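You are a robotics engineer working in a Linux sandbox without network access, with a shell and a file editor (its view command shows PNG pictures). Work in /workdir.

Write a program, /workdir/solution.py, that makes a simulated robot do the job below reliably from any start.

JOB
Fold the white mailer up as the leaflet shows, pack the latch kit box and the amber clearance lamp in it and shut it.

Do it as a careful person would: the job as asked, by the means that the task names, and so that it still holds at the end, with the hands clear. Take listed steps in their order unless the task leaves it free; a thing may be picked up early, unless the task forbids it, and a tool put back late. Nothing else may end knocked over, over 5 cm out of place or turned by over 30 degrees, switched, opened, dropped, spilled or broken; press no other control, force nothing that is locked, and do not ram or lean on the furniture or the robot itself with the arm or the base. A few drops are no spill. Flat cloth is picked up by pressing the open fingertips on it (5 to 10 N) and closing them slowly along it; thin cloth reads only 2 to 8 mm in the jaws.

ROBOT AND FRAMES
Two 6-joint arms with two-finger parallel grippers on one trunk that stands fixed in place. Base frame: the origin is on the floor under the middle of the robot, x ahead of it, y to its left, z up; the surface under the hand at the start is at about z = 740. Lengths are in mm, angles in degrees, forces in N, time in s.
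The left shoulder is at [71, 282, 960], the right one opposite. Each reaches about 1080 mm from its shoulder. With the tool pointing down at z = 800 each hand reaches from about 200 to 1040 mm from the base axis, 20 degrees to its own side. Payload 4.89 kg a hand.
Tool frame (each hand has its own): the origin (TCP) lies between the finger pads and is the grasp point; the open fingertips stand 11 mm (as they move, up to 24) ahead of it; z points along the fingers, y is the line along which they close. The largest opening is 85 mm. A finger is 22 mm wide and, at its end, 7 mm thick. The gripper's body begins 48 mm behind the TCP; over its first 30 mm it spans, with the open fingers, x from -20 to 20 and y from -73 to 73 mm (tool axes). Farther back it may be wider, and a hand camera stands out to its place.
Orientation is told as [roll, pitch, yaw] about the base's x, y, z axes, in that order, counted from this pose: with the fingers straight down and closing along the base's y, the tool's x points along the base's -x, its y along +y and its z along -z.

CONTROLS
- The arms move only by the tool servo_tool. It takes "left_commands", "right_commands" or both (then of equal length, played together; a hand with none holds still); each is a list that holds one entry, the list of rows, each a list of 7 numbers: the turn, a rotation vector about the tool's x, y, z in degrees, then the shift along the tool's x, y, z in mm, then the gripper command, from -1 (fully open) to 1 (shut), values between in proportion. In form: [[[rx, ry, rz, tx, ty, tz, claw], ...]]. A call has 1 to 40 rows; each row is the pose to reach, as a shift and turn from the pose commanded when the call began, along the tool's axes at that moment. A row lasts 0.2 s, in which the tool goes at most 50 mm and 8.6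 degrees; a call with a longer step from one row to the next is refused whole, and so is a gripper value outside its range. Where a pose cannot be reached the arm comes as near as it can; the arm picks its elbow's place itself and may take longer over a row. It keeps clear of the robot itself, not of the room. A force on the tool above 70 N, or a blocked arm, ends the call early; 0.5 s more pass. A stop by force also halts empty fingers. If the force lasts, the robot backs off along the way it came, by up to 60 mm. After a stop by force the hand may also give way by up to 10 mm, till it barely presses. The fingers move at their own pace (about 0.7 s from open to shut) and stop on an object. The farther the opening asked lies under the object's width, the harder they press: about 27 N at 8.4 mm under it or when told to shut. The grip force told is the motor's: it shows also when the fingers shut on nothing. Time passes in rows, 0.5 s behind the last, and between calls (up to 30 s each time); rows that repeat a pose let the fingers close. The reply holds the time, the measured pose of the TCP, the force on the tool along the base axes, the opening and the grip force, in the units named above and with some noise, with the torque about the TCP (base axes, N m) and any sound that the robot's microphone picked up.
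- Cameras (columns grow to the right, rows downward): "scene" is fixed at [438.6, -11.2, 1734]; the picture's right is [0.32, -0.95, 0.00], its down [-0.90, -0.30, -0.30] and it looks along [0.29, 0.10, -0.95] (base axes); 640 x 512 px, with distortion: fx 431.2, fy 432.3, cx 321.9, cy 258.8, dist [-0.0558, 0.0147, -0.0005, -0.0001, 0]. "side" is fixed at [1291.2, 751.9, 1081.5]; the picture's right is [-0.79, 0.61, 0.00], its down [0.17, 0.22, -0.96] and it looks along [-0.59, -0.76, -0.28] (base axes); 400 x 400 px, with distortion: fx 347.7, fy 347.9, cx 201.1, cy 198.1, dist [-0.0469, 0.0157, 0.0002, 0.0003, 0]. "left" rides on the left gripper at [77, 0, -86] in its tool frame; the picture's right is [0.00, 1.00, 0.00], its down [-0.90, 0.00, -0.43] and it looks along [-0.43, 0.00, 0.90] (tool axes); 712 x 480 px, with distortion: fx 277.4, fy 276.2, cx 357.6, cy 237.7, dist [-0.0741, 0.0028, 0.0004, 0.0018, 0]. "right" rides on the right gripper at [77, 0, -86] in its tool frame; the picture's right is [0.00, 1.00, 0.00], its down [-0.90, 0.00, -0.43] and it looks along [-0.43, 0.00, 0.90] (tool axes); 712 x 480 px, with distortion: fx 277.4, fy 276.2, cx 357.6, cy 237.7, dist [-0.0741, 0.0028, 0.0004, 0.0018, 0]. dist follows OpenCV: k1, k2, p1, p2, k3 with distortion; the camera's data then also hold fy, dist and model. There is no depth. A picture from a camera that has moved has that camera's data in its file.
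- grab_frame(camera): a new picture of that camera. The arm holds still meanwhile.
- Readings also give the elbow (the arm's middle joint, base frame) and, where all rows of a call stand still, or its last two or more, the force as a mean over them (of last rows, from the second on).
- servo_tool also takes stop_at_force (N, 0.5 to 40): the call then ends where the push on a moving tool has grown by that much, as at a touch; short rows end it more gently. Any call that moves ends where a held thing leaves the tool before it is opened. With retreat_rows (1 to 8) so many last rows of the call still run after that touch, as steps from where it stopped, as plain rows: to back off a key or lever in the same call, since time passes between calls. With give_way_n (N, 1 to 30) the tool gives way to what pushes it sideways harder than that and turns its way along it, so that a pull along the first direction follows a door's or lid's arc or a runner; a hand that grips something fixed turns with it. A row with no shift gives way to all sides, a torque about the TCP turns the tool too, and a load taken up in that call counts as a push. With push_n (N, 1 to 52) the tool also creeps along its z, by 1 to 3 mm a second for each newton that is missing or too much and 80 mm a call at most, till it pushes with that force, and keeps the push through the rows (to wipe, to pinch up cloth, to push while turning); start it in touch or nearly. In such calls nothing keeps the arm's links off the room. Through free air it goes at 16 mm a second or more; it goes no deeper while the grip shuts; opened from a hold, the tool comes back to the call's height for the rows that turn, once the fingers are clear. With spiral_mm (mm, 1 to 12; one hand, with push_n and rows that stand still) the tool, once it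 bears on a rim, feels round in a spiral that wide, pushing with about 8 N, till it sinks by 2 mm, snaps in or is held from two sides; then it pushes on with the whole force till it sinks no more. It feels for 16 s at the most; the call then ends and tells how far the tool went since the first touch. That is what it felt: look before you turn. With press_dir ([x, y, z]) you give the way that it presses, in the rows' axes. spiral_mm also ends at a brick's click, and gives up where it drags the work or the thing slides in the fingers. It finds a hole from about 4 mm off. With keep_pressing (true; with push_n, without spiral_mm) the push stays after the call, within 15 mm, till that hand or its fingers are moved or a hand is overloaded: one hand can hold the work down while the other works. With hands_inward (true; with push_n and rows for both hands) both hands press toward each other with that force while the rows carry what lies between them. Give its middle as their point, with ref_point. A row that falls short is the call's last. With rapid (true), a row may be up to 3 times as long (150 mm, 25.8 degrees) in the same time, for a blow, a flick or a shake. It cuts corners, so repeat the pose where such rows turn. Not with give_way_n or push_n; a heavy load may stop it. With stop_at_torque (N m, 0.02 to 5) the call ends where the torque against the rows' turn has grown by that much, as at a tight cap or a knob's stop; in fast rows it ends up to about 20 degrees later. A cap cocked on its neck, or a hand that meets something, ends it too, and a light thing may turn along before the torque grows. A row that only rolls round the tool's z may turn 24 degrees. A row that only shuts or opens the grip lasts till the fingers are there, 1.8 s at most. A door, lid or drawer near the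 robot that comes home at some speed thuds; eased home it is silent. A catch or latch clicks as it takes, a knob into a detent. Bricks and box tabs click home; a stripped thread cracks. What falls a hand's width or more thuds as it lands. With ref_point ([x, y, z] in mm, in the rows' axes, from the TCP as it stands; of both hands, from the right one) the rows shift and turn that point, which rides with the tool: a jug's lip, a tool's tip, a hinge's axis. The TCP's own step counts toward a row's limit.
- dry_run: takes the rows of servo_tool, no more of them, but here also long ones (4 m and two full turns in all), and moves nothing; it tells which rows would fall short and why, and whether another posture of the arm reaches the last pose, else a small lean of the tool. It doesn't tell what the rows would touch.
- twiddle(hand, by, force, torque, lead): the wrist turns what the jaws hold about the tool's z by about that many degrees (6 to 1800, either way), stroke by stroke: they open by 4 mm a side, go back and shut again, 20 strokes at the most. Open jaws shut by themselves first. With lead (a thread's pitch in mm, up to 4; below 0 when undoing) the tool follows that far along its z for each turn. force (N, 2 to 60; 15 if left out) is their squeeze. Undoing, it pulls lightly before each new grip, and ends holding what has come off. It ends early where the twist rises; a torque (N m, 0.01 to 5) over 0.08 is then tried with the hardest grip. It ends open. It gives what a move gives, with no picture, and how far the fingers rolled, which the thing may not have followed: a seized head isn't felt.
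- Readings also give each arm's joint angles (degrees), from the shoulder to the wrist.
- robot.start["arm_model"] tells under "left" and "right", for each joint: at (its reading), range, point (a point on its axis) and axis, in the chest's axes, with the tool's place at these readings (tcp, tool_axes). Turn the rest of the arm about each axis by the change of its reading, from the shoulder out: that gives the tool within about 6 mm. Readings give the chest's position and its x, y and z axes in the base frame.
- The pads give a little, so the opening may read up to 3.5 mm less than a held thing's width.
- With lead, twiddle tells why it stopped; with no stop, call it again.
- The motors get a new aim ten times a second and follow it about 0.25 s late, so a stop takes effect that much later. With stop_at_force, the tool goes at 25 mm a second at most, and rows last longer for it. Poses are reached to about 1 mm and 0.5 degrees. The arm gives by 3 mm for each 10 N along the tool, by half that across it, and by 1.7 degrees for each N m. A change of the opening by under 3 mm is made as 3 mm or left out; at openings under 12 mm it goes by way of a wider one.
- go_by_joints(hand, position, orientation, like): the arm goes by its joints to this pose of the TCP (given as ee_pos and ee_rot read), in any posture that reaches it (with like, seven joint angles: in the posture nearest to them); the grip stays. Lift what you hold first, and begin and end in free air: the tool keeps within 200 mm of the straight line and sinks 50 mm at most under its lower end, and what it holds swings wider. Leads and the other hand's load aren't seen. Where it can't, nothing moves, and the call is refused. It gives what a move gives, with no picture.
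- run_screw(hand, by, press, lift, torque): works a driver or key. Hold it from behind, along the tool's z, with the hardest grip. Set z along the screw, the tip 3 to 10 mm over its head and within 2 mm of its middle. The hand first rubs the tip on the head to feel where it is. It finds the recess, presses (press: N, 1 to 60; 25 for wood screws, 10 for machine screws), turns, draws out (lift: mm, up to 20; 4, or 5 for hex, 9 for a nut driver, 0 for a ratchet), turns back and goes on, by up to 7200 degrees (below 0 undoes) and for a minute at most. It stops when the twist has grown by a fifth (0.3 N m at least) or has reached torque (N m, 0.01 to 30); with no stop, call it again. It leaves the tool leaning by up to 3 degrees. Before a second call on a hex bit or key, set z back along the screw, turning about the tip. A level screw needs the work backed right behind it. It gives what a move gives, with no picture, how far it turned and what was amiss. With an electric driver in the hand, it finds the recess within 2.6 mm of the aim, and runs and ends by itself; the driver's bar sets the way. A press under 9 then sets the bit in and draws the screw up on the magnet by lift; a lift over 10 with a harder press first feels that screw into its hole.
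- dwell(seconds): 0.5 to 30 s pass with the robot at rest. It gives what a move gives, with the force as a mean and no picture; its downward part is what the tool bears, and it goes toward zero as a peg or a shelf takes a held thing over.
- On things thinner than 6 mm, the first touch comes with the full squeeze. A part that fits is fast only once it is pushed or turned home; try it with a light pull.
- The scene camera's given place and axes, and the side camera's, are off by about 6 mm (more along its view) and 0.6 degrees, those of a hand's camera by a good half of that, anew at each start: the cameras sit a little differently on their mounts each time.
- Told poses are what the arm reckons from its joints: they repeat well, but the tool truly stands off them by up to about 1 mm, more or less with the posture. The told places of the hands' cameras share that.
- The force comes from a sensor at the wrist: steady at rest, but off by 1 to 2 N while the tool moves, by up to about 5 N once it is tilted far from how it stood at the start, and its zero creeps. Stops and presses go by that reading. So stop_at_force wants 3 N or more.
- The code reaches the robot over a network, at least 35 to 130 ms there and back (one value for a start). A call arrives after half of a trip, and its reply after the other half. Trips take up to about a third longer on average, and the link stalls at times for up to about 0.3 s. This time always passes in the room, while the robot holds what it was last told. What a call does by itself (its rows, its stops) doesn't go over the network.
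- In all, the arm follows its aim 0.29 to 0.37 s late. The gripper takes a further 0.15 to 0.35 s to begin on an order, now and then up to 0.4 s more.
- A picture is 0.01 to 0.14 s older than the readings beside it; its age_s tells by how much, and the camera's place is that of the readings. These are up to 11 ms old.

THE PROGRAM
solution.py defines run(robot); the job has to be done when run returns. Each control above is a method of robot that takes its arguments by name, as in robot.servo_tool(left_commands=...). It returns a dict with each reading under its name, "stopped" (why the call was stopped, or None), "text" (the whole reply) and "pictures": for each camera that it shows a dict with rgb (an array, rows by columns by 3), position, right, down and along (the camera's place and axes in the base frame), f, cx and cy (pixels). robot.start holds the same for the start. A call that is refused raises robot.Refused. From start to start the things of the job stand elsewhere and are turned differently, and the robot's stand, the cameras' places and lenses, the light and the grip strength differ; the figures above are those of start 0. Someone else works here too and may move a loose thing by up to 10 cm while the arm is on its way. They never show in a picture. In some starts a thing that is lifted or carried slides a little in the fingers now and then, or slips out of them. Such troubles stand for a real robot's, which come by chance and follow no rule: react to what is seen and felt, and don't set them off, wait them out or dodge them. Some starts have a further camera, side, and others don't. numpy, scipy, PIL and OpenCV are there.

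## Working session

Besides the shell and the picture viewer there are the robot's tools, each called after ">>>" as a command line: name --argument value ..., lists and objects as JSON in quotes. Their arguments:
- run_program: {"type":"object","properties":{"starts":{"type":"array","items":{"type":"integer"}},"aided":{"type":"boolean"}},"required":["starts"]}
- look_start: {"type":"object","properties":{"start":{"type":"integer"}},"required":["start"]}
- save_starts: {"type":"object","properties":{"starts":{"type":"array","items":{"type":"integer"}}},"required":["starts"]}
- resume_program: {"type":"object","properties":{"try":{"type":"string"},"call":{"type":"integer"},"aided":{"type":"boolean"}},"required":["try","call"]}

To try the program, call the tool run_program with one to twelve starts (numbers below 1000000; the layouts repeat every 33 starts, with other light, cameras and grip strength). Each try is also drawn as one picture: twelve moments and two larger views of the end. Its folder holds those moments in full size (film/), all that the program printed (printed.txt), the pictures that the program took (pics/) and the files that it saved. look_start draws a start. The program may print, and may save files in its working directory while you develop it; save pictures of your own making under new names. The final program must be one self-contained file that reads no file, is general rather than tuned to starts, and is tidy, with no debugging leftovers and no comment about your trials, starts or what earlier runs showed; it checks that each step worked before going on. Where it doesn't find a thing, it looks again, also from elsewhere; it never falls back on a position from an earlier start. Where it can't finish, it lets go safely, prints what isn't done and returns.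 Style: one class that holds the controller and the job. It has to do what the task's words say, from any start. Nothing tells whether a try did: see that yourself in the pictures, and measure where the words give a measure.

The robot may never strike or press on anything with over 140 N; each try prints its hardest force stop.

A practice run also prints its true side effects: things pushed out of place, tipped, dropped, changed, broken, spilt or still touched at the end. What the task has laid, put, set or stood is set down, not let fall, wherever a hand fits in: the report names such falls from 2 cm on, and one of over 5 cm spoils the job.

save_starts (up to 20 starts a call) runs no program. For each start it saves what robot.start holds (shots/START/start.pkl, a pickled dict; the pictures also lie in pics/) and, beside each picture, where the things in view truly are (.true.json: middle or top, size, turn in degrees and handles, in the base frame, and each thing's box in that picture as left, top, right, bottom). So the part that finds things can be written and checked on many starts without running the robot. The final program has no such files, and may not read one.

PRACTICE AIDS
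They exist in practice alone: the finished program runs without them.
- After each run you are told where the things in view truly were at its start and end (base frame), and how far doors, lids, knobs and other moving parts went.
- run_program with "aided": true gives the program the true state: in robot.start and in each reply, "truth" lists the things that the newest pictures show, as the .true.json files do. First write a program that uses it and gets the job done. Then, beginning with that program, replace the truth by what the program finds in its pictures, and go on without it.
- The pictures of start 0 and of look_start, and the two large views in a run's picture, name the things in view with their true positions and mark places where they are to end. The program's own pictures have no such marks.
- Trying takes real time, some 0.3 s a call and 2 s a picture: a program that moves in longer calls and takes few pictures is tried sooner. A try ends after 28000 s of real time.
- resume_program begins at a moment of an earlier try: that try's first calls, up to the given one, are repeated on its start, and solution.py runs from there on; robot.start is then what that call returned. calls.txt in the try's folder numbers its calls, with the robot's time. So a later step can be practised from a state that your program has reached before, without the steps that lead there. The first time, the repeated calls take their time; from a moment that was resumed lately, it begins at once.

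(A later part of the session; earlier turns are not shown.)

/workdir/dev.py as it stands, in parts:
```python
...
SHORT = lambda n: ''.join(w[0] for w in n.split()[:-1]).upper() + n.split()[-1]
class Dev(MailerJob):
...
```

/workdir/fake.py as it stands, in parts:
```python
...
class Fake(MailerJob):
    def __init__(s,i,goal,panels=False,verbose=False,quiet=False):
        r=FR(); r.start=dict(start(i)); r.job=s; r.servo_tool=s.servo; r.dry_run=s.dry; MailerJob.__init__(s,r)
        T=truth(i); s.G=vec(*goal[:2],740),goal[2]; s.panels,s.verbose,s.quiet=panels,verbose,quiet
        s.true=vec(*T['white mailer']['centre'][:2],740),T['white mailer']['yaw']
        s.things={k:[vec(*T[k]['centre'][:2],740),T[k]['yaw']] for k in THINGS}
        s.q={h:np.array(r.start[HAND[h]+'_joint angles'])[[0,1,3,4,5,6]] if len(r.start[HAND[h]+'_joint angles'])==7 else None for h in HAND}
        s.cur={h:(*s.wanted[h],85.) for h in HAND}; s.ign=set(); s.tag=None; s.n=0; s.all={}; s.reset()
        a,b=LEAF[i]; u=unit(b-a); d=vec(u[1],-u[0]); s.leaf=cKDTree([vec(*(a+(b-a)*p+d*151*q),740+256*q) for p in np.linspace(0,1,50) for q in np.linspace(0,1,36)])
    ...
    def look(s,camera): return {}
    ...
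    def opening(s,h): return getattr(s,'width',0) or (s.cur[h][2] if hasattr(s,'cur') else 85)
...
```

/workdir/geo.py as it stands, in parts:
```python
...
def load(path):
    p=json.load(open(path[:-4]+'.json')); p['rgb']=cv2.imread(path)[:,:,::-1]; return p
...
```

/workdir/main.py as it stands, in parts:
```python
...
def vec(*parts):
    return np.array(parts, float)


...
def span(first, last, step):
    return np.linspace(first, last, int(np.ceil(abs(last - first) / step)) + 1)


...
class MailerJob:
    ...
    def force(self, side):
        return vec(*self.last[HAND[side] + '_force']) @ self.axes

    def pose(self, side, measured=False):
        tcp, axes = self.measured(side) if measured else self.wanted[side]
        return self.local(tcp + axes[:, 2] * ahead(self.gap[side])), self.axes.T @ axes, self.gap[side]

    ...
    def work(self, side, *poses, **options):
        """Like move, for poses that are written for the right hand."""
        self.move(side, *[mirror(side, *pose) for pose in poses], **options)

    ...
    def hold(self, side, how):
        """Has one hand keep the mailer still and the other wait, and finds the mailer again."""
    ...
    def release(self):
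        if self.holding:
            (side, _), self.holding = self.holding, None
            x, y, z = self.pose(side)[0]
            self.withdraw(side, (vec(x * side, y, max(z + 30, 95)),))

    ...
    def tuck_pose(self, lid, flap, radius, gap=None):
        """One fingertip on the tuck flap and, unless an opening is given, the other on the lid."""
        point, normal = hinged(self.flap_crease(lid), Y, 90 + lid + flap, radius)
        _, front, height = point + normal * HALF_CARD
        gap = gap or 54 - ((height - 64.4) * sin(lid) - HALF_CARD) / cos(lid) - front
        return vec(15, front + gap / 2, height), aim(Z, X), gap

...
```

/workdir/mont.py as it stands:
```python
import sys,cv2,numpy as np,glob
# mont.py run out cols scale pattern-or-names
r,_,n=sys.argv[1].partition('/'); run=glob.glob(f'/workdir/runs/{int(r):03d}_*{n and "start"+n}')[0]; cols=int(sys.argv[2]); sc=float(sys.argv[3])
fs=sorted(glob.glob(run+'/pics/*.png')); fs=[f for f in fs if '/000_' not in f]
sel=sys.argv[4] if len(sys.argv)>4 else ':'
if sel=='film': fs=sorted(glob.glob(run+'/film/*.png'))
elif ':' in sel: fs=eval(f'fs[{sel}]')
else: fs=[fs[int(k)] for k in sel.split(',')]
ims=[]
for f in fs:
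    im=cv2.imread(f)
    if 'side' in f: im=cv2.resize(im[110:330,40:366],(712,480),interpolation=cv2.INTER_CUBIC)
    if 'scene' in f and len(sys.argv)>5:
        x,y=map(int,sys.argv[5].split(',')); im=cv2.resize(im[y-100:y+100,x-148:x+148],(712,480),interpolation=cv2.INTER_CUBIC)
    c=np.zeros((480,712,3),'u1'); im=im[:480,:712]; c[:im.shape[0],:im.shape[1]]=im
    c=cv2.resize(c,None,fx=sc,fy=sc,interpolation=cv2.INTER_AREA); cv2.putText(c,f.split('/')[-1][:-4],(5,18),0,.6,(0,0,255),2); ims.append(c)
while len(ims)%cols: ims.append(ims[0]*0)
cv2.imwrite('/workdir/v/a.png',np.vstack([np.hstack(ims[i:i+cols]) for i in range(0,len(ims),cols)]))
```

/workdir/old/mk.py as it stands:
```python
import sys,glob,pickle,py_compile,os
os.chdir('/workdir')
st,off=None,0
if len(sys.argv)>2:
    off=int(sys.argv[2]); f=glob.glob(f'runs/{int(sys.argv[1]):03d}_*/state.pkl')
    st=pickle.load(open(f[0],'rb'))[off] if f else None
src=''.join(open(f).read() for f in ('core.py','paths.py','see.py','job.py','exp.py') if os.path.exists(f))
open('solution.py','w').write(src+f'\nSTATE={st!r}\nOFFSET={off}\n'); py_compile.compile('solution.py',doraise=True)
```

View /workdir/v/a.png

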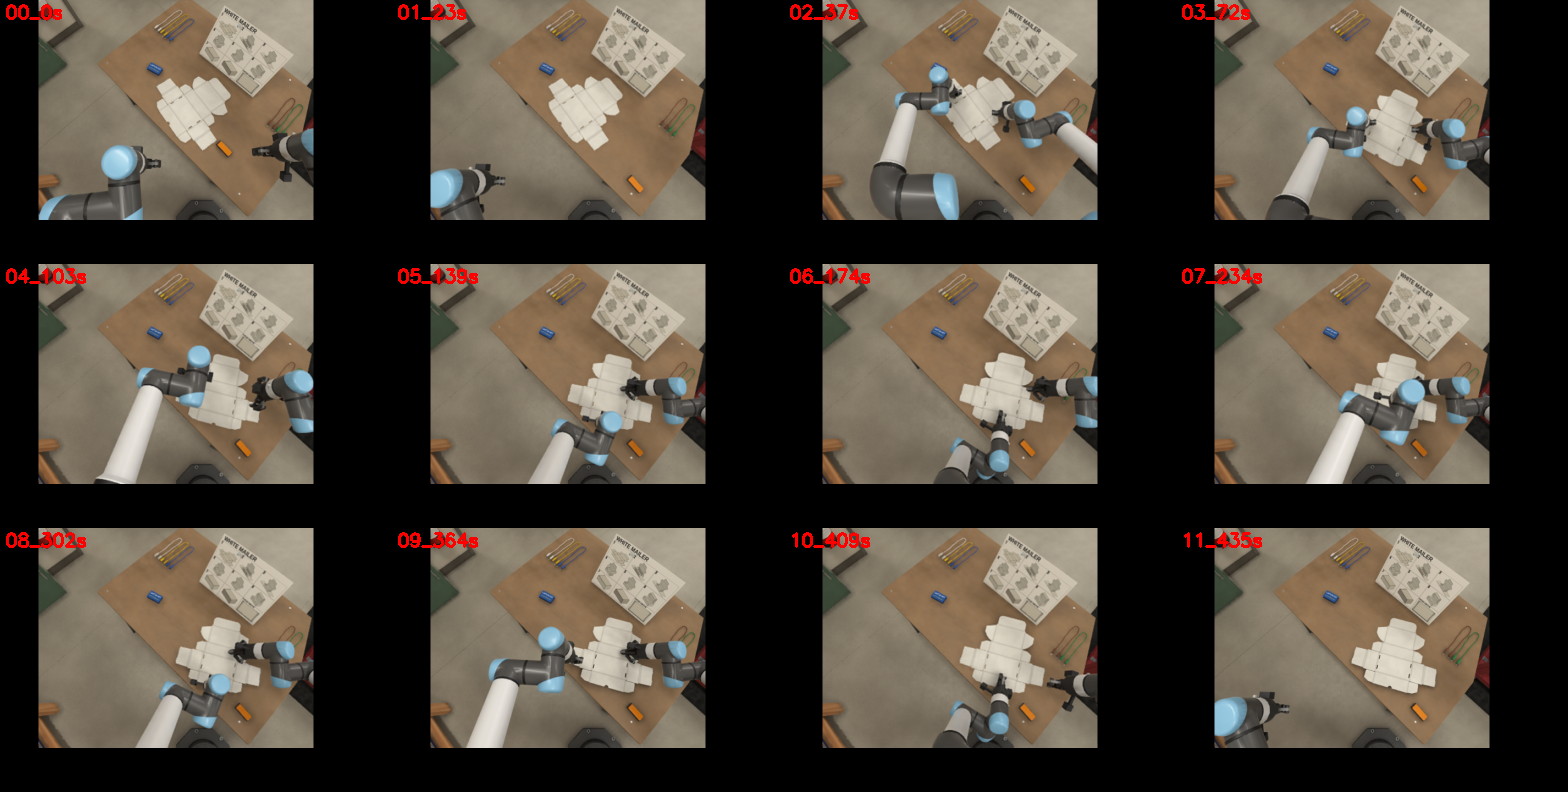

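```bash
cd /workdir && for s in 20 30 3; do echo "#### $s"; awk '/== bend the left wall/,/== lock the left/' runs/048_start$s/dev.txt | cut -c1-200; awk '/== bend the right wall/,/== lock the right/' runs/048_start$s/dev.txt | cut -c1-200; done; echo; awk '/== raise the back/,/== raise the front/' runs/048_start16/dev.txt | cut -c1-220
```

```text
#### 20
== bend the left wall #262 t=501
   edge -1.1 -0.4
   edge l [-230.1    0.4    0.2] F[-10.2  -0.1   0.1] g0.0 r [ 89.4 -19.    2.1] F[ 2.4 -2.3 25.7] g73.7 
   arc l [-195.4    0.2   56.2] F[-4.2  0.9  5.5] g0.0 r [ 89.6 -18.9   2.1] F[ 2.5 -2.3 25.7] g73.7 
   fit [663.3   4.2] -106.4 moved [ 0.1  0.4 -0. ] n 468/0 sd 0.33 ERR [0.4 1.5] -0.4
   scan left inner wall: 22.5 lead 50 true 23.7 LFear=87/83
   fit [663.3   4.2] -106.4 moved [ 0.  -0.1  0. ] n 544/0 sd 0.30 ERR [0.4 1.5] -0.3
== lock the left wall #280 t=527
== bend the right wall #310 t=585
   !! stopped in row 3 (right hand): the held thing left the tool; the commanded pose is now the measured one
   held l [-97.4 -13.9  63.4] F[-0.2 -2.2 22.5] g51.6 
   edge 3.6 0.2
   edge l [-96.9 -13.3  63.4] F[-0.3 -2.1 22.4] g51.6 r [234.8  -0.2   0.3] F[8.7 0.4 1.1] g0.0 
   arc l [-97.2 -13.3  63.4] F[-0.6 -2.1 22.5] g51.6 r [198.6   0.   54.1] F[ 1.   0.1 -1.2] g0.0 
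   scan right inner wall: 12.5 lead -1 true 10.0 RIwall=10/23
   scan right inner wall: 12.5 lead -0 true 10.0 RIwall=10/23
  FAILED break_side (1,)
   edge 3.1 0.2
   edge l [-96.8 -13.8  63.4] F[-0.9 -1.6 21.8] g51.6 r [234.1   1.3   0.5] F[11.5  0.3  1.5] g0.0 
   arc l [-96.8 -13.8  63.4] F[-0.7 -1.7 21.9] g51.6 r [199.1   0.4  54.5] F[ 3.5  0.2 -0.1] g0.0 
   scan right inner wall: 20.0 lead 23 true 14.4 RIwall=14/23
== lock the right wall #358 t=659
#### 30
== bend the left wall #242 t=464
   edge -1.9 -0.5
   edge l [-229.2   -0.7    0.8] F[-8.2  0.7 -1.7] g0.0 r [ 89.9 -18.    2.7] F[ 2.2 -0.7 26.7] g72.0 
   arc l [-194.3   -0.9   56.2] F[-4.  -0.6  3. ] g0.0 r [ 89.9 -17.9   2.7] F[ 2.4 -0.3 26.3] g72.0 
   scan left inner wall: 20.0 lead 52 true 22.8 LFear=86/82
== lock the left wall #262 t=491
== bend the right wall #293 t=561
   !! stopped in row 3 (right hand): the held thing left the tool; the commanded pose is now the measured one
   held l [-97.4 -13.9  62.1] F[ 0.2 -3.  20.9] g51.5 
   fit [660.5   9.2] -107.0 moved [-0.6  0.5  0.1] n 533/11 sd 0.27 ERR [-1.6  0.8] 0.3
   edge 4.4 -0.0
   edge l [-96.9 -14.1  62.1] F[-0.4 -2.7 20.8] g51.5 r [235.5  -1.4   0.8] F[10.2  1.5  0.8] g0.0 
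   arc l [-97.1 -14.   62. ] F[-0.3 -2.3 20.7] g51.5 r [199.1  -1.2  54.6] F[-0.4  0.7 -0.3] g0.0 
   scan right inner wall: 10.0 lead -9 true 7.5 RFear=86/82 RIwall=8/23
   scan right inner wall: 12.5 lead -8 true 7.5 RFear=86/82 RIwall=8/23
  FAILED break_side (1,)
   edge 4.3 -0.1
   edge l [-97.7 -14.3  61.9] F[-2.9 -2.4 20.3] g51.5 r [235.    1.2   1.4] F[12.1  1.1  2.8] g0.0 
   arc l [-97.8 -14.2  61.9] F[-2.8 -2.5 20.5] g51.5 r [199.1   0.6  55.2] F[1.7 1.9 0.7] g0.0 
   scan right inner wall: 22.5 lead 54 true 16.0 RFear=86/82 RIwall=16/23
== lock the right wall #342 t=633
#### 3
== bend the left wall #240 t=458
   edge -2.4 -0.2
   edge l [-229.    -0.1    0.4] F[-9.9  0.6  0.1] g0.0 r [ 89.9 -18.3   2.1] F[ 2.2 -1.4 25.7] g73.7 
   arc l [-194.5    0.1   56.4] F[-3.9 -0.8  4.3] g0.0 r [ 90.  -18.3   2.1] F[ 2.  -1.  25.7] g73.7 
   scan left inner wall: 22.5 lead 36 true 22.6 LFear=87/83
== lock the left wall #259 t=485
== bend the right wall #289 t=543
   !! stopped in row 3 (right hand): the held thing left the tool; the commanded pose is now the measured one
   held l [-97.3 -14.2  62.7] F[-0.8 -5.7 25.1] g51.3 
   fit [680.8  25.3] -103.9 moved [-0.5  0.3  0.1] n 588/9 sd 0.24 ERR [-1.4  0.9] -0.1
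   edge -1.0 0.0
   edge l [-96.8 -14.   62.8] F[-1.  -4.7 24.3] g51.3 r [230.5  -0.    0.8] F[ 8.   0.2 -0.6] g0.0 
   arc l [-96.9 -14.   62.8] F[-1.4 -4.9 24.5] g51.3 r [194.7   0.1  55.1] F[3.2 1.  0.6] g0.0 
   scan right inner wall: 22.5 lead 49 true 21.6 
== lock the right wall #324 t=591

== raise the back wall #75 t=120
   held l [-194.9  -38.5  150.6] F[-0.4 -0.6 -0.8] g0.0 r [41.7 88.   8.8] F[ 0.3 -7.  22.1] g0.0 
   edge -4.8 -0.1
   edge l [ -35.3 -118.9    0.4] F[-2.5 -8.1  0.1] g0.0 r [42.2 89.7  8.9] F[-0.2 -0.8 21.2] g0.0 
   arc l [-34.3 -39.2 143.2] F[-1.2 -5.   3.8] g0.0 r [42.2 90.9  8.8] F[ 0.3  1.4 21. ] g0.0 
   scan back wall: 20.0 lead 157 true 19.3 
   over l [ -0.1 -44.    6.6] F[-4.  -3.4 21.5] g0.0 r [50.1 15.5 30.6] F[ 2.4  8.6 27. ] g0.0 
   scan back wall: 90.0 lead 227 true 90.4 
== bend the front wall #131 t=238
   held l [-45.  -15.9  10.1] F[-0.1 -6.9 30.9] g0.0 
   edge -4.2 -0.0
   edge l [-45.7 -13.7   9.9] F[-0.2 -2.1 28.8] g0.0 r [ -23.4 -119.5    0.2] F[  1.7 -10.2  -0.6] g0.0 
   !! stopped in row 8 (left hand): the force on the tool passed its limit at 70 N (the readings are from after the stop); the commanded pose is now the measured one
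Trouble: stopped in row 8 (left hand): the force on the tool passed its limit at 70 N (the readings are from after the stop); the commanded pose is now the measured one
   at play:235 < move:242 < break_crease:712 < break_front_wall:762 < safely:1102
   trouble l [-46.2 -11.9  10.7] F[-2.9 -1.9  1.9] g0.0 r [ -22.6 -114.3   18.5] F[-0.3 -0.2 -0.3] g0.0 
  FAILED break_front_wall ()
   !! stopped in row 3 (left hand): the held thing left the tool; the commanded pose is now the measured one
   fit [615.4  23.4] -104.6 moved [-0.2 -3.8 -1.7] n 344/0 sd 0.27 ERR [-0.7  0.1] -0.1
   held l [-45.1 -15.8  10.2] F[  0.3 -10.9  33.7] g0.0 
   edge -3.9 -0.1
   edge l [-45.4 -14.6  10.2] F[-1.  -4.2 31.8] g0.0 r [ -22.5 -119.9    0.8] F[  1.1 -10.6  -0.7] g0.0 
   arc l [-45.6 -13.4  10.1] F[-1.2 -2.  31.1] g0.0 r [-22.2 -87.7  54.2] F[ 2.9 -8.   5.6] g0.0 
   fit [618.4  22.9] -104.3 moved [-0.3  3.   0.3] n 469/4 sd 0.24 ERR [-0.6 -0. ] 0.1
   scan front wall: 27.5 lead 227 true 27.3 
== raise the front wall #209 t=371
```

```bash
cd /workdir && for d in runs/048_start*; do echo "$d $(grep -A1 -E '^   edge -?[0-9]' $d/dev.txt | grep -E '^   edge -?[0-9]' | awk '{printf "%s/%s ", $2,$3}')"; grep -E '^   arc' $d/dev.txt | cut -c1-150; done
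```

```text
runs/048_start16 -4.8/-0.1 -4.2/-0.0 -3.9/-0.1 -2.3/-0.2 4.9/0.1 
   arc l [-34.3 -39.2 143.2] F[-1.2 -5.   3.8] g0.0 r [42.2 90.9  8.8] F[ 0.3  1.4 21. ] g0.0 
   arc l [-45.6 -13.4  10.1] F[-1.2 -2.  31.1] g0.0 r [-22.2 -87.7  54.2] F[ 2.9 -8.   5.6] g0.0 
   arc l [-194.9   -0.5   56.2] F[-5.5 -0.2  3.7] g0.0 r [ 89.7 -18.    2.4] F[ 1.  -1.7 24.1] g72.4 
   arc l [-96.2 -13.5  62.9] F[-2.2 -3.2 22.8] g51.1 r [201.3  -0.6  55.2] F[2.6 0.1 1.9] g0.0 
runs/048_start20 -3.7/-0.2 -2.5/0.4 -1.1/-0.4 3.6/0.2 3.1/0.2 
   arc l [-35.  -40.1 143.1] F[-1.2 -4.2  3.5] g0.0 r [41.5 90.1  9.1] F[ 2.5  2.3 20.5] g0.0 
   arc l [-45.7 -13.6   9.9] F[ 3.4 -0.1 29.9] g0.0 r [-23.6 -90.   53.7] F[ 1.2 -8.2  4.6] g0.0 
   arc l [-195.4    0.2   56.2] F[-4.2  0.9  5.5] g0.0 r [ 89.6 -18.9   2.1] F[ 2.5 -2.3 25.7] g73.7 
   arc l [-97.2 -13.3  63.4] F[-0.6 -2.1 22.5] g51.6 r [198.6   0.   54.1] F[ 1.   0.1 -1.2] g0.0 
   arc l [-96.8 -13.8  63.4] F[-0.7 -1.7 21.9] g51.6 r [199.1   0.4  54.5] F[ 3.5  0.2 -0.1] g0.0 
runs/048_start22 -3.6/0.1 4.5/0.0 3.9/-0.1 4.3/-0.3 
   arc l [-34.5 -40.  141.9] F[ 0.1 -0.8 -0.2] g0.0 r [41.7 90.3  8.6] F[ 1.1  3.8 22.7] g0.0 
   arc l [-34.9 -47.  141.7] F[ 1.1 -0.1 -0.1] g0.0 r [38.3 88.6  9. ] F[ 1.1  2.2 20.7] g0.0 
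   arc l [-34.8 -46.8 141.7] F[-0.  -0.7  0.3] g0.0 r [40.5 90.2  9. ] F[ 1.5  4.6 19.7] g0.0 
   arc l [-34.7 -48.  141.1] F[ 0.4 -0.7 -0.2] g0.0 r [40.  88.9  8.9] F[ 1.   1.9 20.4] g0.0 
runs/048_start23 -3.1/1.3 -4.1/0.5 -1.9/1.2 4.9/0.5 
   arc l [-34.9 -40.9 144.4] F[-2.1 -3.4  3.4] g0.0 r [39.  89.2  9.4] F[ 1.3  2.4 22.4] g0.0 
   arc l [-45.8 -13.6  11.5] F[-0.1  4.  32.8] g0.0 r [-22.5 -87.9  54. ] F[ 2.  -8.6  5.6] g0.0 
   arc l [-194.6    0.8   57.9] F[-3.4 -0.3  4.3] g0.0 r [ 88.5 -18.5   2.6] F[ 1.9 -1.7 27. ] g74.0 
   arc l [-96.5 -13.9  63.7] F[-0.9 -0.1 22.1] g51.6 r [200.   -0.5  56.3] F[ 3.8 -0.3  2.1] g0.0 
runs/048_start3 -2.6/-0.2 -2.6/0.1 -2.4/-0.2 -1.0/0.0 
   arc l [-35.9 -41.3 143. ] F[-1.8 -4.6  3.9] g0.0 r [40.5 90.8  8.9] F[ 0.3  1.5 21.7] g0.0 
   arc l [-45.4 -13.6  10.2] F[ 0.7 -3.5 29.9] g0.0 r [-23.2 -89.   53.5] F[ 1.9 -8.6  6.6] g0.0 
   arc l [-194.5    0.1   56.4] F[-3.9 -0.8  4.3] g0.0 r [ 90.  -18.3   2.1] F[ 2.  -1.  25.7] g73.7 
   arc l [-96.9 -14.   62.8] F[-1.4 -4.9 24.5] g51.3 r [194.7   0.1  55.1] F[3.2 1.  0.6] g0.0 
runs/048_start30 -2.2/-0.5 -5.3/-0.2 -1.9/-0.5 4.4/-0.0 4.3/-0.1 
   arc l [-35.6 -41.3 142.3] F[-1.4 -5.3  3.7] g0.0 r [41.5 90.   8.5] F[ 1.1  3.  21.3] g0.0 
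   arc l [-45.8 -13.    9.6] F[ 1.5  0.5 26.9] g0.0 r [-22.4 -87.   53.4] F[ 2.2 -8.3  7.3] g0.0 
   arc l [-194.3   -0.9   56.2] F[-4.  -0.6  3. ] g0.0 r [ 89.9 -17.9   2.7] F[ 2.4 -0.3 26.3] g72.0 
   arc l [-97.1 -14.   62. ] F[-0.3 -2.3 20.7] g51.5 r [199.1  -1.2  54.6] F[-0.4  0.7 -0.3] g0.0 
   arc l [-97.8 -14.2  61.9] F[-2.8 -2.5 20.5] g51.5 r [199.1   0.6  55.2] F[1.7 1.9 0.7] g0.0 
runs/048_start4 -5.0/0.1 -2.7/-0.3 -2.1/0.4 -1.4/-0.2 
   arc l [-34.7 -39.5 143.5] F[-0.3 -3.9  2.9] g0.0 r [40.5 90.4  8.6] F[ 1.6  2.7 21.2] g0.0 
   arc l [-45.7 -13.5  10.5] F[ 1.3 -1.9 31.3] g0.0 r [-21.5 -89.9  53. ] F[-0.  -7.8  4.8] g0.0 
   arc l [-194.8   -0.8   56.7] F[-3.6 -0.9  4.8] g0.0 r [ 90.  -18.3   2.7] F[ 3.2 -1.3 26.1] g72.0 
   arc l [-97.4 -12.7  62.8] F[-0.6 -3.  24.3] g50.8 r [195.2  -0.2  54.7] F[2.3 1.  0.6] g0.0 
runs/048_start5 -4.1/-0.2 -3.2/-0.0 -2.4/-0.3 -1.1/-0.2 
   arc l [-36.1 -39.8 142.9] F[-1.5 -4.3  3.5] g0.0 r [39.  90.6  8.9] F[ 2.1  2.8 22.4] g0.0 
   arc l [-46.  -12.4   9.8] F[ 0.9  0.7 26.6] g0.0 r [-23.  -88.2  53.6] F[ 1.9 -8.4  5.5] g0.0 
   arc l [-194.4    0.5   56.4] F[-4.2  0.2  3.1] g0.0 r [ 88.5 -17.6   1.7] F[ 0.5 -0.7 24.7] g73.0 
   arc l [-97.  -12.6  62.1] F[-0.3 -1.1 21. ] g50.9 r [195.4  -0.5  55.1] F[ 2.6 -0.4  1.2] g0.0 
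runs/048_start7 -3.7/-0.3 -3.7/0.0 -1.6/-0.2 3.3/0.1 
   arc l [-34.5 -41.1 142.6] F[-0.9 -4.2  4.4] g0.0 r [41.5 90.5  8.9] F[-0.7  1.7 23.5] g0.0 
   arc l [-45.7 -12.8  10. ] F[-1.8  1.6 26.2] g0.0 r [-22.9 -87.7  54.4] F[ 2.3 -5.9  4.4] g0.0 
   arc l [-195.4    0.1   56.3] F[-3.6 -0.7  3.7] g0.0 r [ 89.3 -18.5   2.2] F[ 2.1 -1.4 26.3] g73.2 
   arc l [-96.2 -13.8  62.9] F[-2.4 -1.5 20.4] g51.3 r [199.3  -0.5  55.3] F[2.5 0.8 1.7] g0.0 
runs/048_start8 -2.9/0.3 -3.3/-0.3 -2.1/0.5 -1.5/-0.1 
   arc l [-34.8 -40.7 143.7] F[-1.3 -3.4  3. ] g0.0 r [39.7 89.5  8.5] F[-0.1  4.  20.8] g0.0 
   arc l [-45.3 -13.   10.3] F[ 3.2  1.2 28.1] g0.0 r [-23.  -88.4  53. ] F[ 2.3 -8.5  6.8] g0.0 
   arc l [-194.7   -0.1   56.6] F[-4.6 -2.4  4.8] g0.0 r [ 89.5 -18.4   2.4] F[ 2.7 -0.2 26. ] g72.5 
   arc l [-97.7 -13.3  62.4] F[ 0.1 -2.3 22.6] g50.8 r [195.2  -0.8  54.8] F[ 2.6 -0.2  1.1] g0.0 
```

```bash
cd /workdir && awk '/== pack the latch/,/== fold the right wing/' runs/048_start5/dev.txt | cut -c1-220; ls runs/048_start5/pics | tail -75 | tr '\n' ' '; python3 - <<'E'
import pickle
L=pickle.load(open('/workdir/runs/048_start5/log.pkl','rb'))
F=[e for e in L if e['kind']=='fit']
for i,e in list(enumerate(F))[-34:]:
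    print(i,e['views'],e['origin'].round(1),round(e['yaw'],1),e['truth'].round(1) if e['truth'] is not None else None,{k:(round(e['folds'][k]),e['angles'].get(k)) for k in ('lid','tuck flap','back wall','left wing','right wing')})
E
```

```text
== pack the latch kit box #355 t=685
   !! stopped in row 3 (left hand): the held thing left the tool; the commanded pose is now the measured one
   seen latch kit box (array([-411.3,  242.3]), np.float64(146.0)) true (array([-411.5,  243.3,    8.7]), np.float64(146.1), 0)
   grip l [-410.2  242.9    6.2] F[-0.9  0.9 -0.3] g48.0 
   seen latch kit box (array([-225.,  -17.]), np.float64(90.0)) true (array([-225. ,  -18. ,   33.7]), np.float64(90.0), 0)
   down l [-17.1   3.8   9.5] F[-0.5  0.6  0.6] g48.0 
   seen latch kit box (array([-17.5,   6. ]), np.float64(90.0)) true (array([-17.3,   5.6,  11.7]), np.float64(90.0), 0)
   held r [ 97.  -14.3  62.5] F[ 2.7 -3.7 25.2] g50.6 
   on top l [-18.3   5.3  24.1] F[-3.1 -4.3  8.1] g0.0 r [ 97.6 -15.3  62.5] F[ 2.8 -2.8 24.5] g50.6 
   dragged l [-42.6   3.5  24.3] F[4.3 1.  6.5] g0.0 r [ 97.6 -15.2  62.5] F[ 2.3 -2.9 24.6] g50.6 
   !! stopped in row 3 (right hand): the held thing left the tool; the commanded pose is now the measured one
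   seen latch kit box (array([-40.5,   4.5]), np.float64(90.0)) true (array([-39.9,   3.6,  11.7]), np.float64(89.6), 0)
== pack the amber clearance lamp #413 t=776
   seen amber clearance lamp (array([ 163.7, -218.4]), np.float64(145.4)) true (array([ 164.5, -216.9,    8.7]), np.float64(145.6), 0)
   grip r [ 162.5 -218.2    6.8] F[ 0.3 -1.1  1.2] g35.8 
   seen amber clearance lamp (array([ 128. , -149.5]), np.float64(90.0)) true (array([ 127.7, -151.1,   34.7]), np.float64(89.5), 0)
   down r [22.8  4.1 10.1] F[-0.5 -0.6  1.6] g35.8 
   seen amber clearance lamp (array([23. ,  3.5]), np.float64(90.0)) true (array([23.5,  3.9, 11.7]), np.float64(89.5), 0)
== fold the right wing #437 t=808
571_left.png 572_right.json 572_right.png 573_scene.json 573_scene.png 575_left.json 575_left.png 578_right.json 578_right.png 581_left.json 581_left.png 582_right.json 582_right.png 583_scene.json 583_scene.png 592_left.json 592_left.png 593_right.json 593_right.png 594_scene.json 594_scene.png 610_left.json 610_left.png 611_right.json 611_right.png 612_scene.json 612_scene.png 614_left.json 614_left.png 617_right.json 617_right.png 620_left.json 620_left.png 621_right.json 621_right.png 622_scene.json 622_scene.png 632_left.json 632_left.png 633_right.json 633_right.png 634_scene.json 634_scene.png 651_left.json 651_left.png 652_right.json 652_right.png 653_scene.json 653_scene.png 655_left.json 655_left.png 658_right.json 658_right.png 661_left.json 661_left.png 662_right.json 662_right.png 663_scene.json 663_scene.png 672_left.json 672_left.png 673_right.json 673_right.png 674_scene.json 674_scene.png 691_left.json 691_left.png 692_right.json 692_right.png 693_scene.json 693_scene.png 695_left.json 695_left.png 698_right.json 698_right.png 45 [(90, 'left'), (91, 'right'), (92, 'scene')]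 [644.8 -16.7 740.3] -105.1 [ 645.   -18.1 -105. ] {'lid': (-8, -7.6), 'tuck flap': (0, None), 'back wall': (89, 89.4), 'left wing': (1, 1.2), 'right wing': (1, 1.0)}
46 [(95, 'left'), (96, 'right'), (97, 'scene')] [644.8 -16.9 740.3] -105.1 [ 644.   -18.  -104.9] {'lid': (-8, None), 'tuck flap': (0, None), 'back wall': (89, None), 'left wing': (1, 1.2), 'right wing': (1, 1.0)}
47 [(98, 'left'), (99, 'right'), (100, 'scene')] [644.3 -17.  740.3] -105.0 [ 644.7  -18.1 -105. ] {'lid': (-8, -7.6), 'tuck flap': (0, 0.0), 'back wall': (89, 89.4), 'left wing': (1, 1.2), 'right wing': (1, 1.0)}
48 [(101, 'left'), (102, 'right'), (103, 'scene')] [644.2 -17.2 740.3] -105.0 [ 644.6  -18.  -105.1] {'lid': (-8, -7.6), 'tuck flap': (0, None), 'back wall': (89, 89.4), 'left wing': (1, 1.2), 'right wing': (1, 1.0)}
49 [(104, 'left'), (105, 'right'), (106, 'scene')] [644.1 -18.1 740.3] -104.9 [ 645.3  -17.6 -104.5] {'lid': (-8, -7.6), 'tuck flap': (0, None), 'back wall': (89, 89.4), 'left wing': (1, 1.1), 'right wing': (2, 1.0)}
50 [(107, 'left'), (108, 'right'), (109, 'scene')] [645.  -17.6 740.3] -104.6 [ 645.7  -17.6 -104.4] {'lid': (-7, -7.6), 'tuck flap': (0, 0.0), 'back wall': (89, 89.5), 'left wing': (1, 1.1), 'right wing': (1, 1.0)}
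51 [(112, 'left'), (113, 'right'), (114, 'scene')] [645.5 -16.7 740.3] -104.6 [ 645.5  -17.6 -104.6] {'lid': (-8, None), 'tuck flap': (1, None), 'back wall': (89, None), 'left wing': (2, 1.1), 'right wing': (2, None)}
52 [(115, 'left'), (116, 'right'), (117, 'scene')] [645.3 -17.3 740.3] -104.5 [ 645.6  -17.6 -104.6] {'lid': (-8, -7.7), 'tuck flap': (1, 0.0), 'back wall': (90, 89.5), 'left wing': (1, 1.1), 'right wing': (2, 1.0)}
53 [(118, 'left'), (119, 'right'), (120, 'scene')] [645.1 -17.2 740.3] -104.5 [ 645.7  -17.6 -104.4] {'lid': (-8, -7.7), 'tuck flap': (1, None), 'back wall': (90, 89.5), 'left wing': (1, 1.1), 'right wing': (2, 1.0)}
54 [(121, 'left'), (122, 'right'), (123, 'scene')] [645.6 -16.7 740.3] -104.6 [ 645.9  -17.9 -104.5] {'lid': (-8, -7.7), 'tuck flap': (0, None), 'back wall': (89, 89.5), 'left wing': (1, 1.1), 'right wing': (1, 0.9)}
55 [(124, 'left'), (125, 'right'), (126, 'scene')] [645.6 -17.  740.3] -104.5 [ 643.7  -18.9 -106.3] {'lid': (-8, -9.7), 'tuck flap': (0, None), 'back wall': (89, 89.6), 'left wing': (1, -1.4), 'right wing': (95, 93.7)}
56 [(124, 'left'), (125, 'right'), (126, 'scene')] [643.5 -17.7 740.3] -106.2 [ 643.7  -18.9 -106.3] {'lid': (-9, -9.7), 'tuck flap': (0, None), 'back wall': (89, 89.6), 'left wing': (-1, -1.4), 'right wing': (92, 93.7)}
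57 [(127, 'left'), (128, 'right'), (129, 'scene')] [643.5 -17.7 740.3] -106.2 [ 643.5  -18.8 -106.1] {'lid': (-10, -9.6), 'tuck flap': (0, None), 'back wall': (90, 89.6), 'left wing': (-1, -1.4), 'right wing': (92, 93.7)}
58 [(130, 'left'), (131, 'right'), (132, 'scene')] [643.1 -18.6 740.3] -106.0 [ 644.   -18.8 -106.2] {'lid': (-9, -9.6), 'tuck flap': (0, None), 'back wall': (89, 89.7), 'left wing': (-1, -1.4), 'right wing': (94, 93.7)}
59 [(133, 'left'), (134, 'right'), (135, 'scene')] [643.3 -18.2 740.3] -106.2 [ 643.9  -17.5 -105.9] {'lid': (-9, -6.1), 'tuck flap': (0, 0.0), 'back wall': (89, 90.0), 'left wing': (95, 94.1), 'right wing': (94, 93.6)}
60 [(133, 'left'), (134, 'right'), (135, 'scene')] [643.1 -17.3 740.3] -105.6 [ 643.9  -17.5 -105.9] {'lid': (-6, -6.1), 'tuck flap': (0, 0.0), 'back wall': (90, 90.0), 'left wing': (92, 94.1), 'right wing': (94, 93.6)}
61 [(136, 'left'), (137, 'right'), (138, 'scene')] [643.1 -17.4 740.3] -105.7 [ 644.9  -17.5 -105.9] {'lid': (-5, -5.8), 'tuck flap': (50, 49.9), 'back wall': (89, 89.4), 'left wing': (93, 94.1), 'right wing': (94, 93.6)}
62 [(136, 'left'), (137, 'right'), (138, 'scene')] [644.2 -17.4 740.3] -106.0 [ 644.9  -17.5 -105.9] {'lid': (-6, -5.8), 'tuck flap': (32, 49.9), 'back wall': (89, 89.4), 'left wing': (93, 94.1), 'right wing': (94, 93.6)}
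63 [(139, 'left'), (140, 'right'), (141, 'scene')] [644.3 -17.3 740.3] -106.0 [ 644.6  -17.5 -105.9] {'lid': (-5, -5.8), 'tuck flap': (34, 49.9), 'back wall': (89, 89.4), 'left wing': (93, 94.1), 'right wing': (94, 93.6)}
64 [(142, 'left'), (143, 'right'), (144, 'scene')] [644.2 -17.5 740.3] -105.9 [ 648.   -16.3 -105.6] {'lid': (-5, -5.6), 'tuck flap': (34, 49.9), 'back wall': (89, 89.4), 'left wing': (93, 94.0), 'right wing': (93, 93.6)}
65 [(145, 'left'), (146, 'right'), (147, 'scene')] [647.2 -16.  740.3] -105.6 [ 651.   -16.  -106.9] {'lid': (91, None), 'tuck flap': (89, None), 'back wall': (89, None), 'left wing': (93, 93.9), 'right wing': (93, 93.5)}
66 [(145, 'left'), (146, 'right'), (147, 'scene'), (148, 'left'), (149, 'right')] [650.9 -15.2 740.3] -107.0 [ 651.   -16.  -106.9] {'lid': (60, None), 'tuck flap': (89, 43.1), 'back wall': (87, None), 'left wing': (93, 93.9), 'right wing': (93, 93.5)}
67 [(150, 'left'), (151, 'right'), (152, 'scene')] [650.9 -15.  740.3] -107.0 [ 651.1  -15.9 -107. ] {'lid': (55, 54.7), 'tuck flap': (89, 43.1), 'back wall': (90, 90.5), 'left wing': (95, 93.9), 'right wing': (94, 93.5)}
68 [(153, 'left'), (154, 'right'), (155, 'scene')] [650.5 -16.  740.3] -107.1 [ 651.1  -15.9 -107. ] {'lid': (55, 54.6), 'tuck flap': (89, 43.1), 'back wall': (90, 90.5), 'left wing': (94, 93.9), 'right wing': (94, 93.5)}
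69 [(156, 'left'), (157, 'right'), (158, 'scene')] [650.5 -15.6 740.3] -107.1 [ 653.  -16. -108.] {'lid': (91, None), 'tuck flap': (89, None), 'back wall': (90, None), 'left wing': (95, 93.9), 'right wing': (94, 93.5)}
70 [(156, 'left'), (157, 'right'), (158, 'scene'), (159, 'left'), (160, 'right')] [653.1 -15.2 740.3] -108.2 [ 653.  -16. -108.] {'lid': (85, None), 'tuck flap': (89, 43.0), 'back wall': (87, None), 'left wing': (95, 93.9), 'right wing': (94, 93.5)}
71 [(161, 'left'), (162, 'right'), (163, 'scene')] [653.1 -15.  740.3] -108.2 [ 653.3  -16.1 -108.3] {'lid': (85, 54.6), 'tuck flap': (86, 43.0), 'back wall': (90, 90.7), 'left wing': (95, 93.9), 'right wing': (94, 93.5)}
72 [(164, 'left'), (165, 'right'), (166, 'scene')] [652.9 -16.  740.3] -108.2 [ 653.3  -16.1 -108.3] {'lid': (87, 54.6), 'tuck flap': (86, 43.0), 'back wall': (90, 90.6), 'left wing': (95, 93.9), 'right wing': (94, 93.5)}
73 [(167, 'left'), (168, 'right'), (169, 'scene')] [652.9 -15.6 740.3] -108.2 [ 656.   -16.  -109.4] {'lid': (91, None), 'tuck flap': (89, None), 'back wall': (90, None), 'left wing': (95, 93.8), 'right wing': (94, 93.4)}
74 [(167, 'left'), (168, 'right'), (169, 'scene'), (170, 'left'), (171, 'right')] [655.7 -15.4 740.3] -109.3 [ 656.   -16.  -109.4] {'lid': (60, None), 'tuck flap': (89, 40.0), 'back wall': (87, None), 'left wing': (95, 93.8), 'right wing': (94, 93.4)}
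75 [(172, 'left'), (173, 'right'), (174, 'scene')] [655.7 -14.8 740.3] -109.3 [ 656.   -16.  -109.4] {'lid': (55, 55.0), 'tuck flap': (83, 40.0), 'back wall': (90, 90.3), 'left wing': (95, 93.8), 'right wing': (94, 93.4)}
76 [(175, 'left'), (176, 'right'), (177, 'scene')] [655.7 -15.7 740.3] -109.4 [ 656.   -16.  -109.4] {'lid': (55, 55.0), 'tuck flap': (76, 40.1), 'back wall': (90, 90.3), 'left wing': (94, 93.8), 'right wing': (94, 93.4)}
77 [(178, 'left'), (179, 'right'), (180, 'scene')] [655.6 -15.5 740.3] -109.5 [ 658.7  -16.  -111.1] {'lid': (91, None), 'tuck flap': (89, 40.0), 'back wall': (90, None), 'left wing': (94, 93.8), 'right wing': (94, 93.4)}
78 [(178, 'left'), (179, 'right'), (180, 'scene'), (181, 'left'), (182, 'right')] [658.8 -15.1 740.3] -111.0 [ 658.7  -16.  -111.1] {'lid': (60, None), 'tuck flap': (89, 40.0), 'back wall': (88, None), 'left wing': (94, 93.8), 'right wing': (94, 93.4)}
```

```bash
cd /workdir && python3 mont.py 48/5 3 0.75 139,140,142,143,145,146,148,149,150 && python3 mk.py 48/5 "shut" to="shut" look tries=1
```

```text
resume 048_start5 498 shut the lid
```

View /workdir/v/a.png

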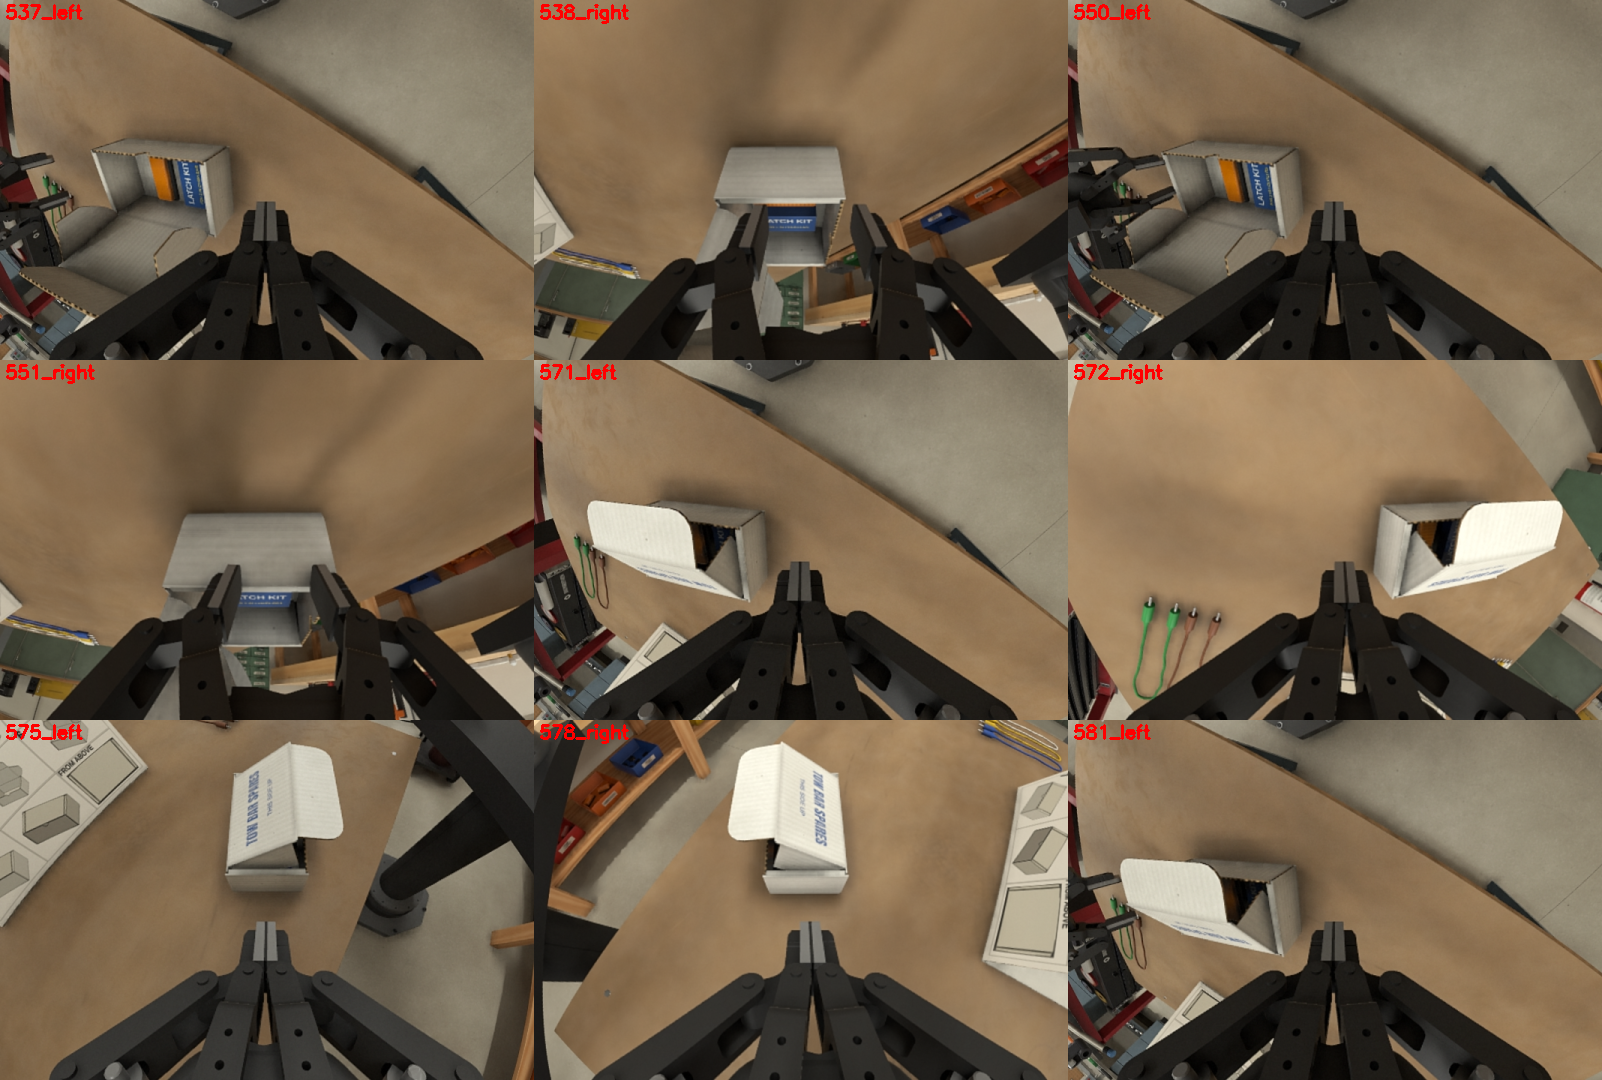

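```bash
cd /workdir && cat > x1.py <<'E'

def shut(self):
    self.release()
    self.hold(1, 'ridge')
    tip, axes, gap = self.tuck_pose(-8, 35, 44, 70)
    self.work(-1, (vec(150, -20, 250), axes), (tip + 40 * Z, axes, gap))
    self.work(-1, *[self.tuck_pose(-8, flap, 40, 70) for flap in span(35, 112, 10)], hold=2)
    self.show('down')
    path = [self.tuck_pose(lid, 112, np.interp(lid, (45, 70), (36, 26))) for lid in span(-6, 70, 4)]
    for k in (slice(0,7), slice(7,11), slice(11,13), slice(13,15), slice(15,17), slice(17,20)):
        self.work(-1, *path[k], hold=2)
        self.show(str(span(-6,70,4)[k][-1]))
    return True
def show(self, tag):
    self.T = {}
    for cam in ('side', 'left', 'right', 'scene'):
        try: self.look(cam)
        except self.robot.Refused: pass
    print(tag, self.pose(-1)[0], self.pose(-1, True)[0], self.force(-1), round(self.opening(-1),1), {SHORT(n): t['now'] for n, t in self.T.items() if n in ('lid','tuck flap','back wall','front wall','left wing','right wing')}, self.T.get('white mailer',{}).get('tilt'))
Dev.shut, Dev.show = shut, show
E
python3 mk.py 48/5 "shut" to="shut" look tries=1 x=x1.py
```

```text
resume 048_start5 498 shut the lid
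```

>>> resume_program --try "048_start5" --call 498 --aided true

```text
start 5: the program ran to its end; ended at 986 s after 56 calls; force stops 0; side effects: ml box lid is still touched; ml box flap is still touched; ml box right side is still touched; ml box right roll is still touched; picture: runs/049_start5/film.png
truly, at the start (base frame, mm): white mailer middle [750.0, 62.0, 741.0], turned -152.0 degrees; latch kit box middle [987.0, 317.0, 749.0], turned -139.0 degrees; white mailer inside top [752.0, 58.0, 743.0], turned -152.0 degrees; amber clearance lamp middle [558.0, -171.0, 749.0], turned -153.0 degrees; white mailer right lid wing middle [736.0, -137.0, 741.0], turned to 0.0 degrees (shut 90.0, open 0.0); white mailer right back ear middle [689.0, -66.0, 741.0], turned to 0.0 degrees (shut 90.0, open 0.0); white mailer right inner wall middle [578.0, -29.0, 741.0], turned to 0.0 degrees (shut 90.0, open 0.0); white mailer right wall top middle [608.0, -13.0, 741.0], turned to 0.0 degrees (shut 90.0, open 0.0); white mailer right outer wall middle [639.0, 3.0, 741.0], turned to -0.0 degrees (shut 90.0, open 0.0); white mailer lid middle [829.0, -88.0, 741.0], turned to -0.0 degrees (shut 90.0, open 0.0); white mailer back wall middle [790.0, -14.0, 741.0], turned to -0.0 degrees (shut 90.0, open 0.0); white mailer tuck flap middle [867.0, -159.0, 741.0], turned to -0.0 degrees (shut 90.0, open 0.0); brown bullet plug middle [656.0, -372.0, 746.0], turned 45.0 degrees; white mailer right front ear middle [610.0, 83.0, 741.0], turned to -0.0 degrees (shut 90.0, open 0.0); white mailer front wall middle [710.0, 137.0, 741.0], turned to 0.0 degrees (shut 90.0, open 0.0); white mailer left front ear middle [811.0, 190.0, 741.0], turned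 to -0.0 degrees (shut 90.0, open 0.0)
truly, at the end (base frame, mm): white mailer middle [646.0, -16.0, 741.0], turned -106.0 degrees; amber clearance lamp middle [643.0, -39.0, 752.0], turned 164.0 degrees; white mailer lid middle [654.0, -18.0, 832.0], turned to 57.5 degrees (shut 90.0, open 0.0); white mailer right wall top middle [622.0, -102.0, 804.0], turned to 93.0 degrees (shut 90.0, open 0.0); white mailer right lid wing middle [620.0, -92.0, 812.0], turned to 93.5 degrees (shut 90.0, open 0.0); white mailer tuck flap middle [607.0, -5.0, 831.0], turned to 113.9 degrees (shut 90.0, open 0.0); white mailer right outer wall middle [621.0, -105.0, 773.0], turned to 90.4 degrees (shut 90.0, open 0.0); white mailer right inner wall middle [623.0, -98.0, 773.0], turned to 86.4 degrees (shut 90.0, open 0.0); white mailer left lid wing middle [664.0, 63.0, 812.0], turned to 93.9 degrees (shut 90.0, open 0.0); white mailer front wall middle [594.0, -1.0, 773.0], turned to 89.7 degrees (shut 90.0, open 0.0); white mailer left wall top middle [670.0, 71.0, 804.0], turned to 92.8 degrees (shut 90.0, open 0.0); white mailer back wall middle [697.0, -30.0, 773.0], turned to 91.1 degrees (shut 90.0, open 0.0); white mailer left inner wall middle [669.0, 67.0, 773.0], turned to 86.6 degrees (shut 90.0, open 0.0); white mailer left outer wall middle [671.0, 74.0, 773.0], turned to 89.6 degrees (shut 90.0, open 0.0); brown bullet plug middle [656.0, -372.0, 746.0], turned 45.0 degrees; green bullet plug middle [617.0, -411.0, 746.0], turned 45.0 degrees
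truly, parts that move: white mailer right lid wing turns from 90 (shut) to 0 (open) degrees: 0 at the start, 0 to 157.9 on the way, 93.5 at the end; white mailer right back ear turns from 90 (shut) to 0 (open) degrees: 0 at the start, -49.5 to 147.6 on the way, 90 at the end; white mailer right inner wall turns from 90 (shut) to 0 (open) degrees: 0 at the start, -0.1 to 105.8 on the way, 86.4 at the end; white mailer right wall top turns from 90 (shut) to 0 (open) degrees: 0 at the start, 0 to 98.3 on the way, 93 at the end; white mailer right outer wall turns from 90 (shut) to 0 (open) degrees: -0 at the start, -0.4 to 90.5 on the way, 90.4 at the end; white mailer lid turns from 90 (shut) to 0 (open) degrees: -0 at the start, -24.5 to 57.5 on the way, 57.5 at the end; white mailer back wall turns from 90 (shut) to 0 (open) degrees: -0 at the start, -0.2 to 153.9 on the way, 91.1 at the end; white mailer tuck flap turns from 90 (shut) to 0 (open) degrees: -0 at the start, -0.1 to 113.9 on the way, 113.9 at the end
The mailer is folded, packed and shut.
```

```bash
cd /workdir && cat runs/049_start5/dev.txt | cut -c1-250; ls runs/049_start5/pics | tr '\n' ' ' | sed 's/[0-9]*_[a-z]*.json //g'
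```

```text
== shut the lid #498 t=930
   !! stopped in row 4 (right hand): the held thing left the tool; the commanded pose is now the measured one
   !! stopped in row 3 (right hand): the held thing left the tool; the commanded pose is now the measured one
   held r [ 97.7 -13.1  61.2] F[ 5.6 -3.7 24.8] g49.3 
down [-15.   64.4 159.6] [-15.7  64.1 161.4] [-0.8 -0.4  4.3] 70.4 {'Tflap': 106.4, 'lid': 0.1, 'Rwing': 93.6, 'Lwing': 94.0, 'Fwall': 89.7, 'Bwall': 89.5} 0
18.0 [-15.   11.8 141.7] [-15.6  11.9 143.6] [-0.2 -0.5  5. ] 35.5 {'Tflap': 109.9, 'Rwing': 93.5, 'lid': 19.8, 'Lwing': 94.0, 'Fwall': 89.7, 'Bwall': 91.2} 0
34.0 [-15.   -4.4 122. ] [-15.7  -5.1 123.4] [ 0.  -0.7  3.2] 41.3 {'Tflap': 110.1, 'Rwing': 93.5, 'lid': 32.6, 'Lwing': 94.0, 'Fwall': 89.7, 'Bwall': 91.2} 0
42.0 [-15.   -9.2 110.3] [-16.1  -9.1 110.9] [-0.4 -0.   1.3] 57.9 {'Tflap': 112.4, 'Rwing': 93.5, 'lid': 37.6, 'Lwing': 94.0, 'Fwall': 89.7, 'Bwall': 91.2} 0
50.0 [-15.  -11.9  99.7] [-15.9 -11.5 102. ] [-1.  -1.2  6.2] 52.5 {'Tflap': 110.4, 'Rwing': 93.5, 'lid': 44.9, 'Lwing': 94.0, 'Fwall': 89.7, 'Bwall': 91.2} 0
58.0 [-15.  -12.6  89.7] [-15.7 -11.5  92.6] [-0.7 -0.2  7.2] 58.2 {'Rwing': 93.5, 'Tflap': 113.3, 'lid': 52.0, 'Lwing': 93.9, 'Fwall': 89.7, 'Bwall': 91.2} 0
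70.0 [-15.   -6.6  74.1] [-15.6  -4.9  77.5] [-1.   0.3  6.7] 77.4 {'lid': 57.5, 'Rwing': 93.5, 'Tflap': 113.9, 'Lwing': 93.9, 'Fwall': 89.7, 'Bwall': 91.1} 0
The mailer is folded, packed and shut.
== END #554 t=986
553_scene.png 557_left.png 558_right.png 559_scene.png 571_left.png 572_right.png 573_scene.png 576_side.png 577_left.png 578_right.png 579_scene.png 581_side.png 582_left.png 583_right.png 584_scene.png 586_side.png 587_left.png 588_right.png 589_scene.png 591_side.png 592_left.png 593_right.png 594_scene.png 596_side.png 597_left.png 598_right.png 599_scene.png 601_side.png 602_left.png 603_right.png 604_scene.png 606_side.png 607_left.png 608_right.png 609_scene.png 
```

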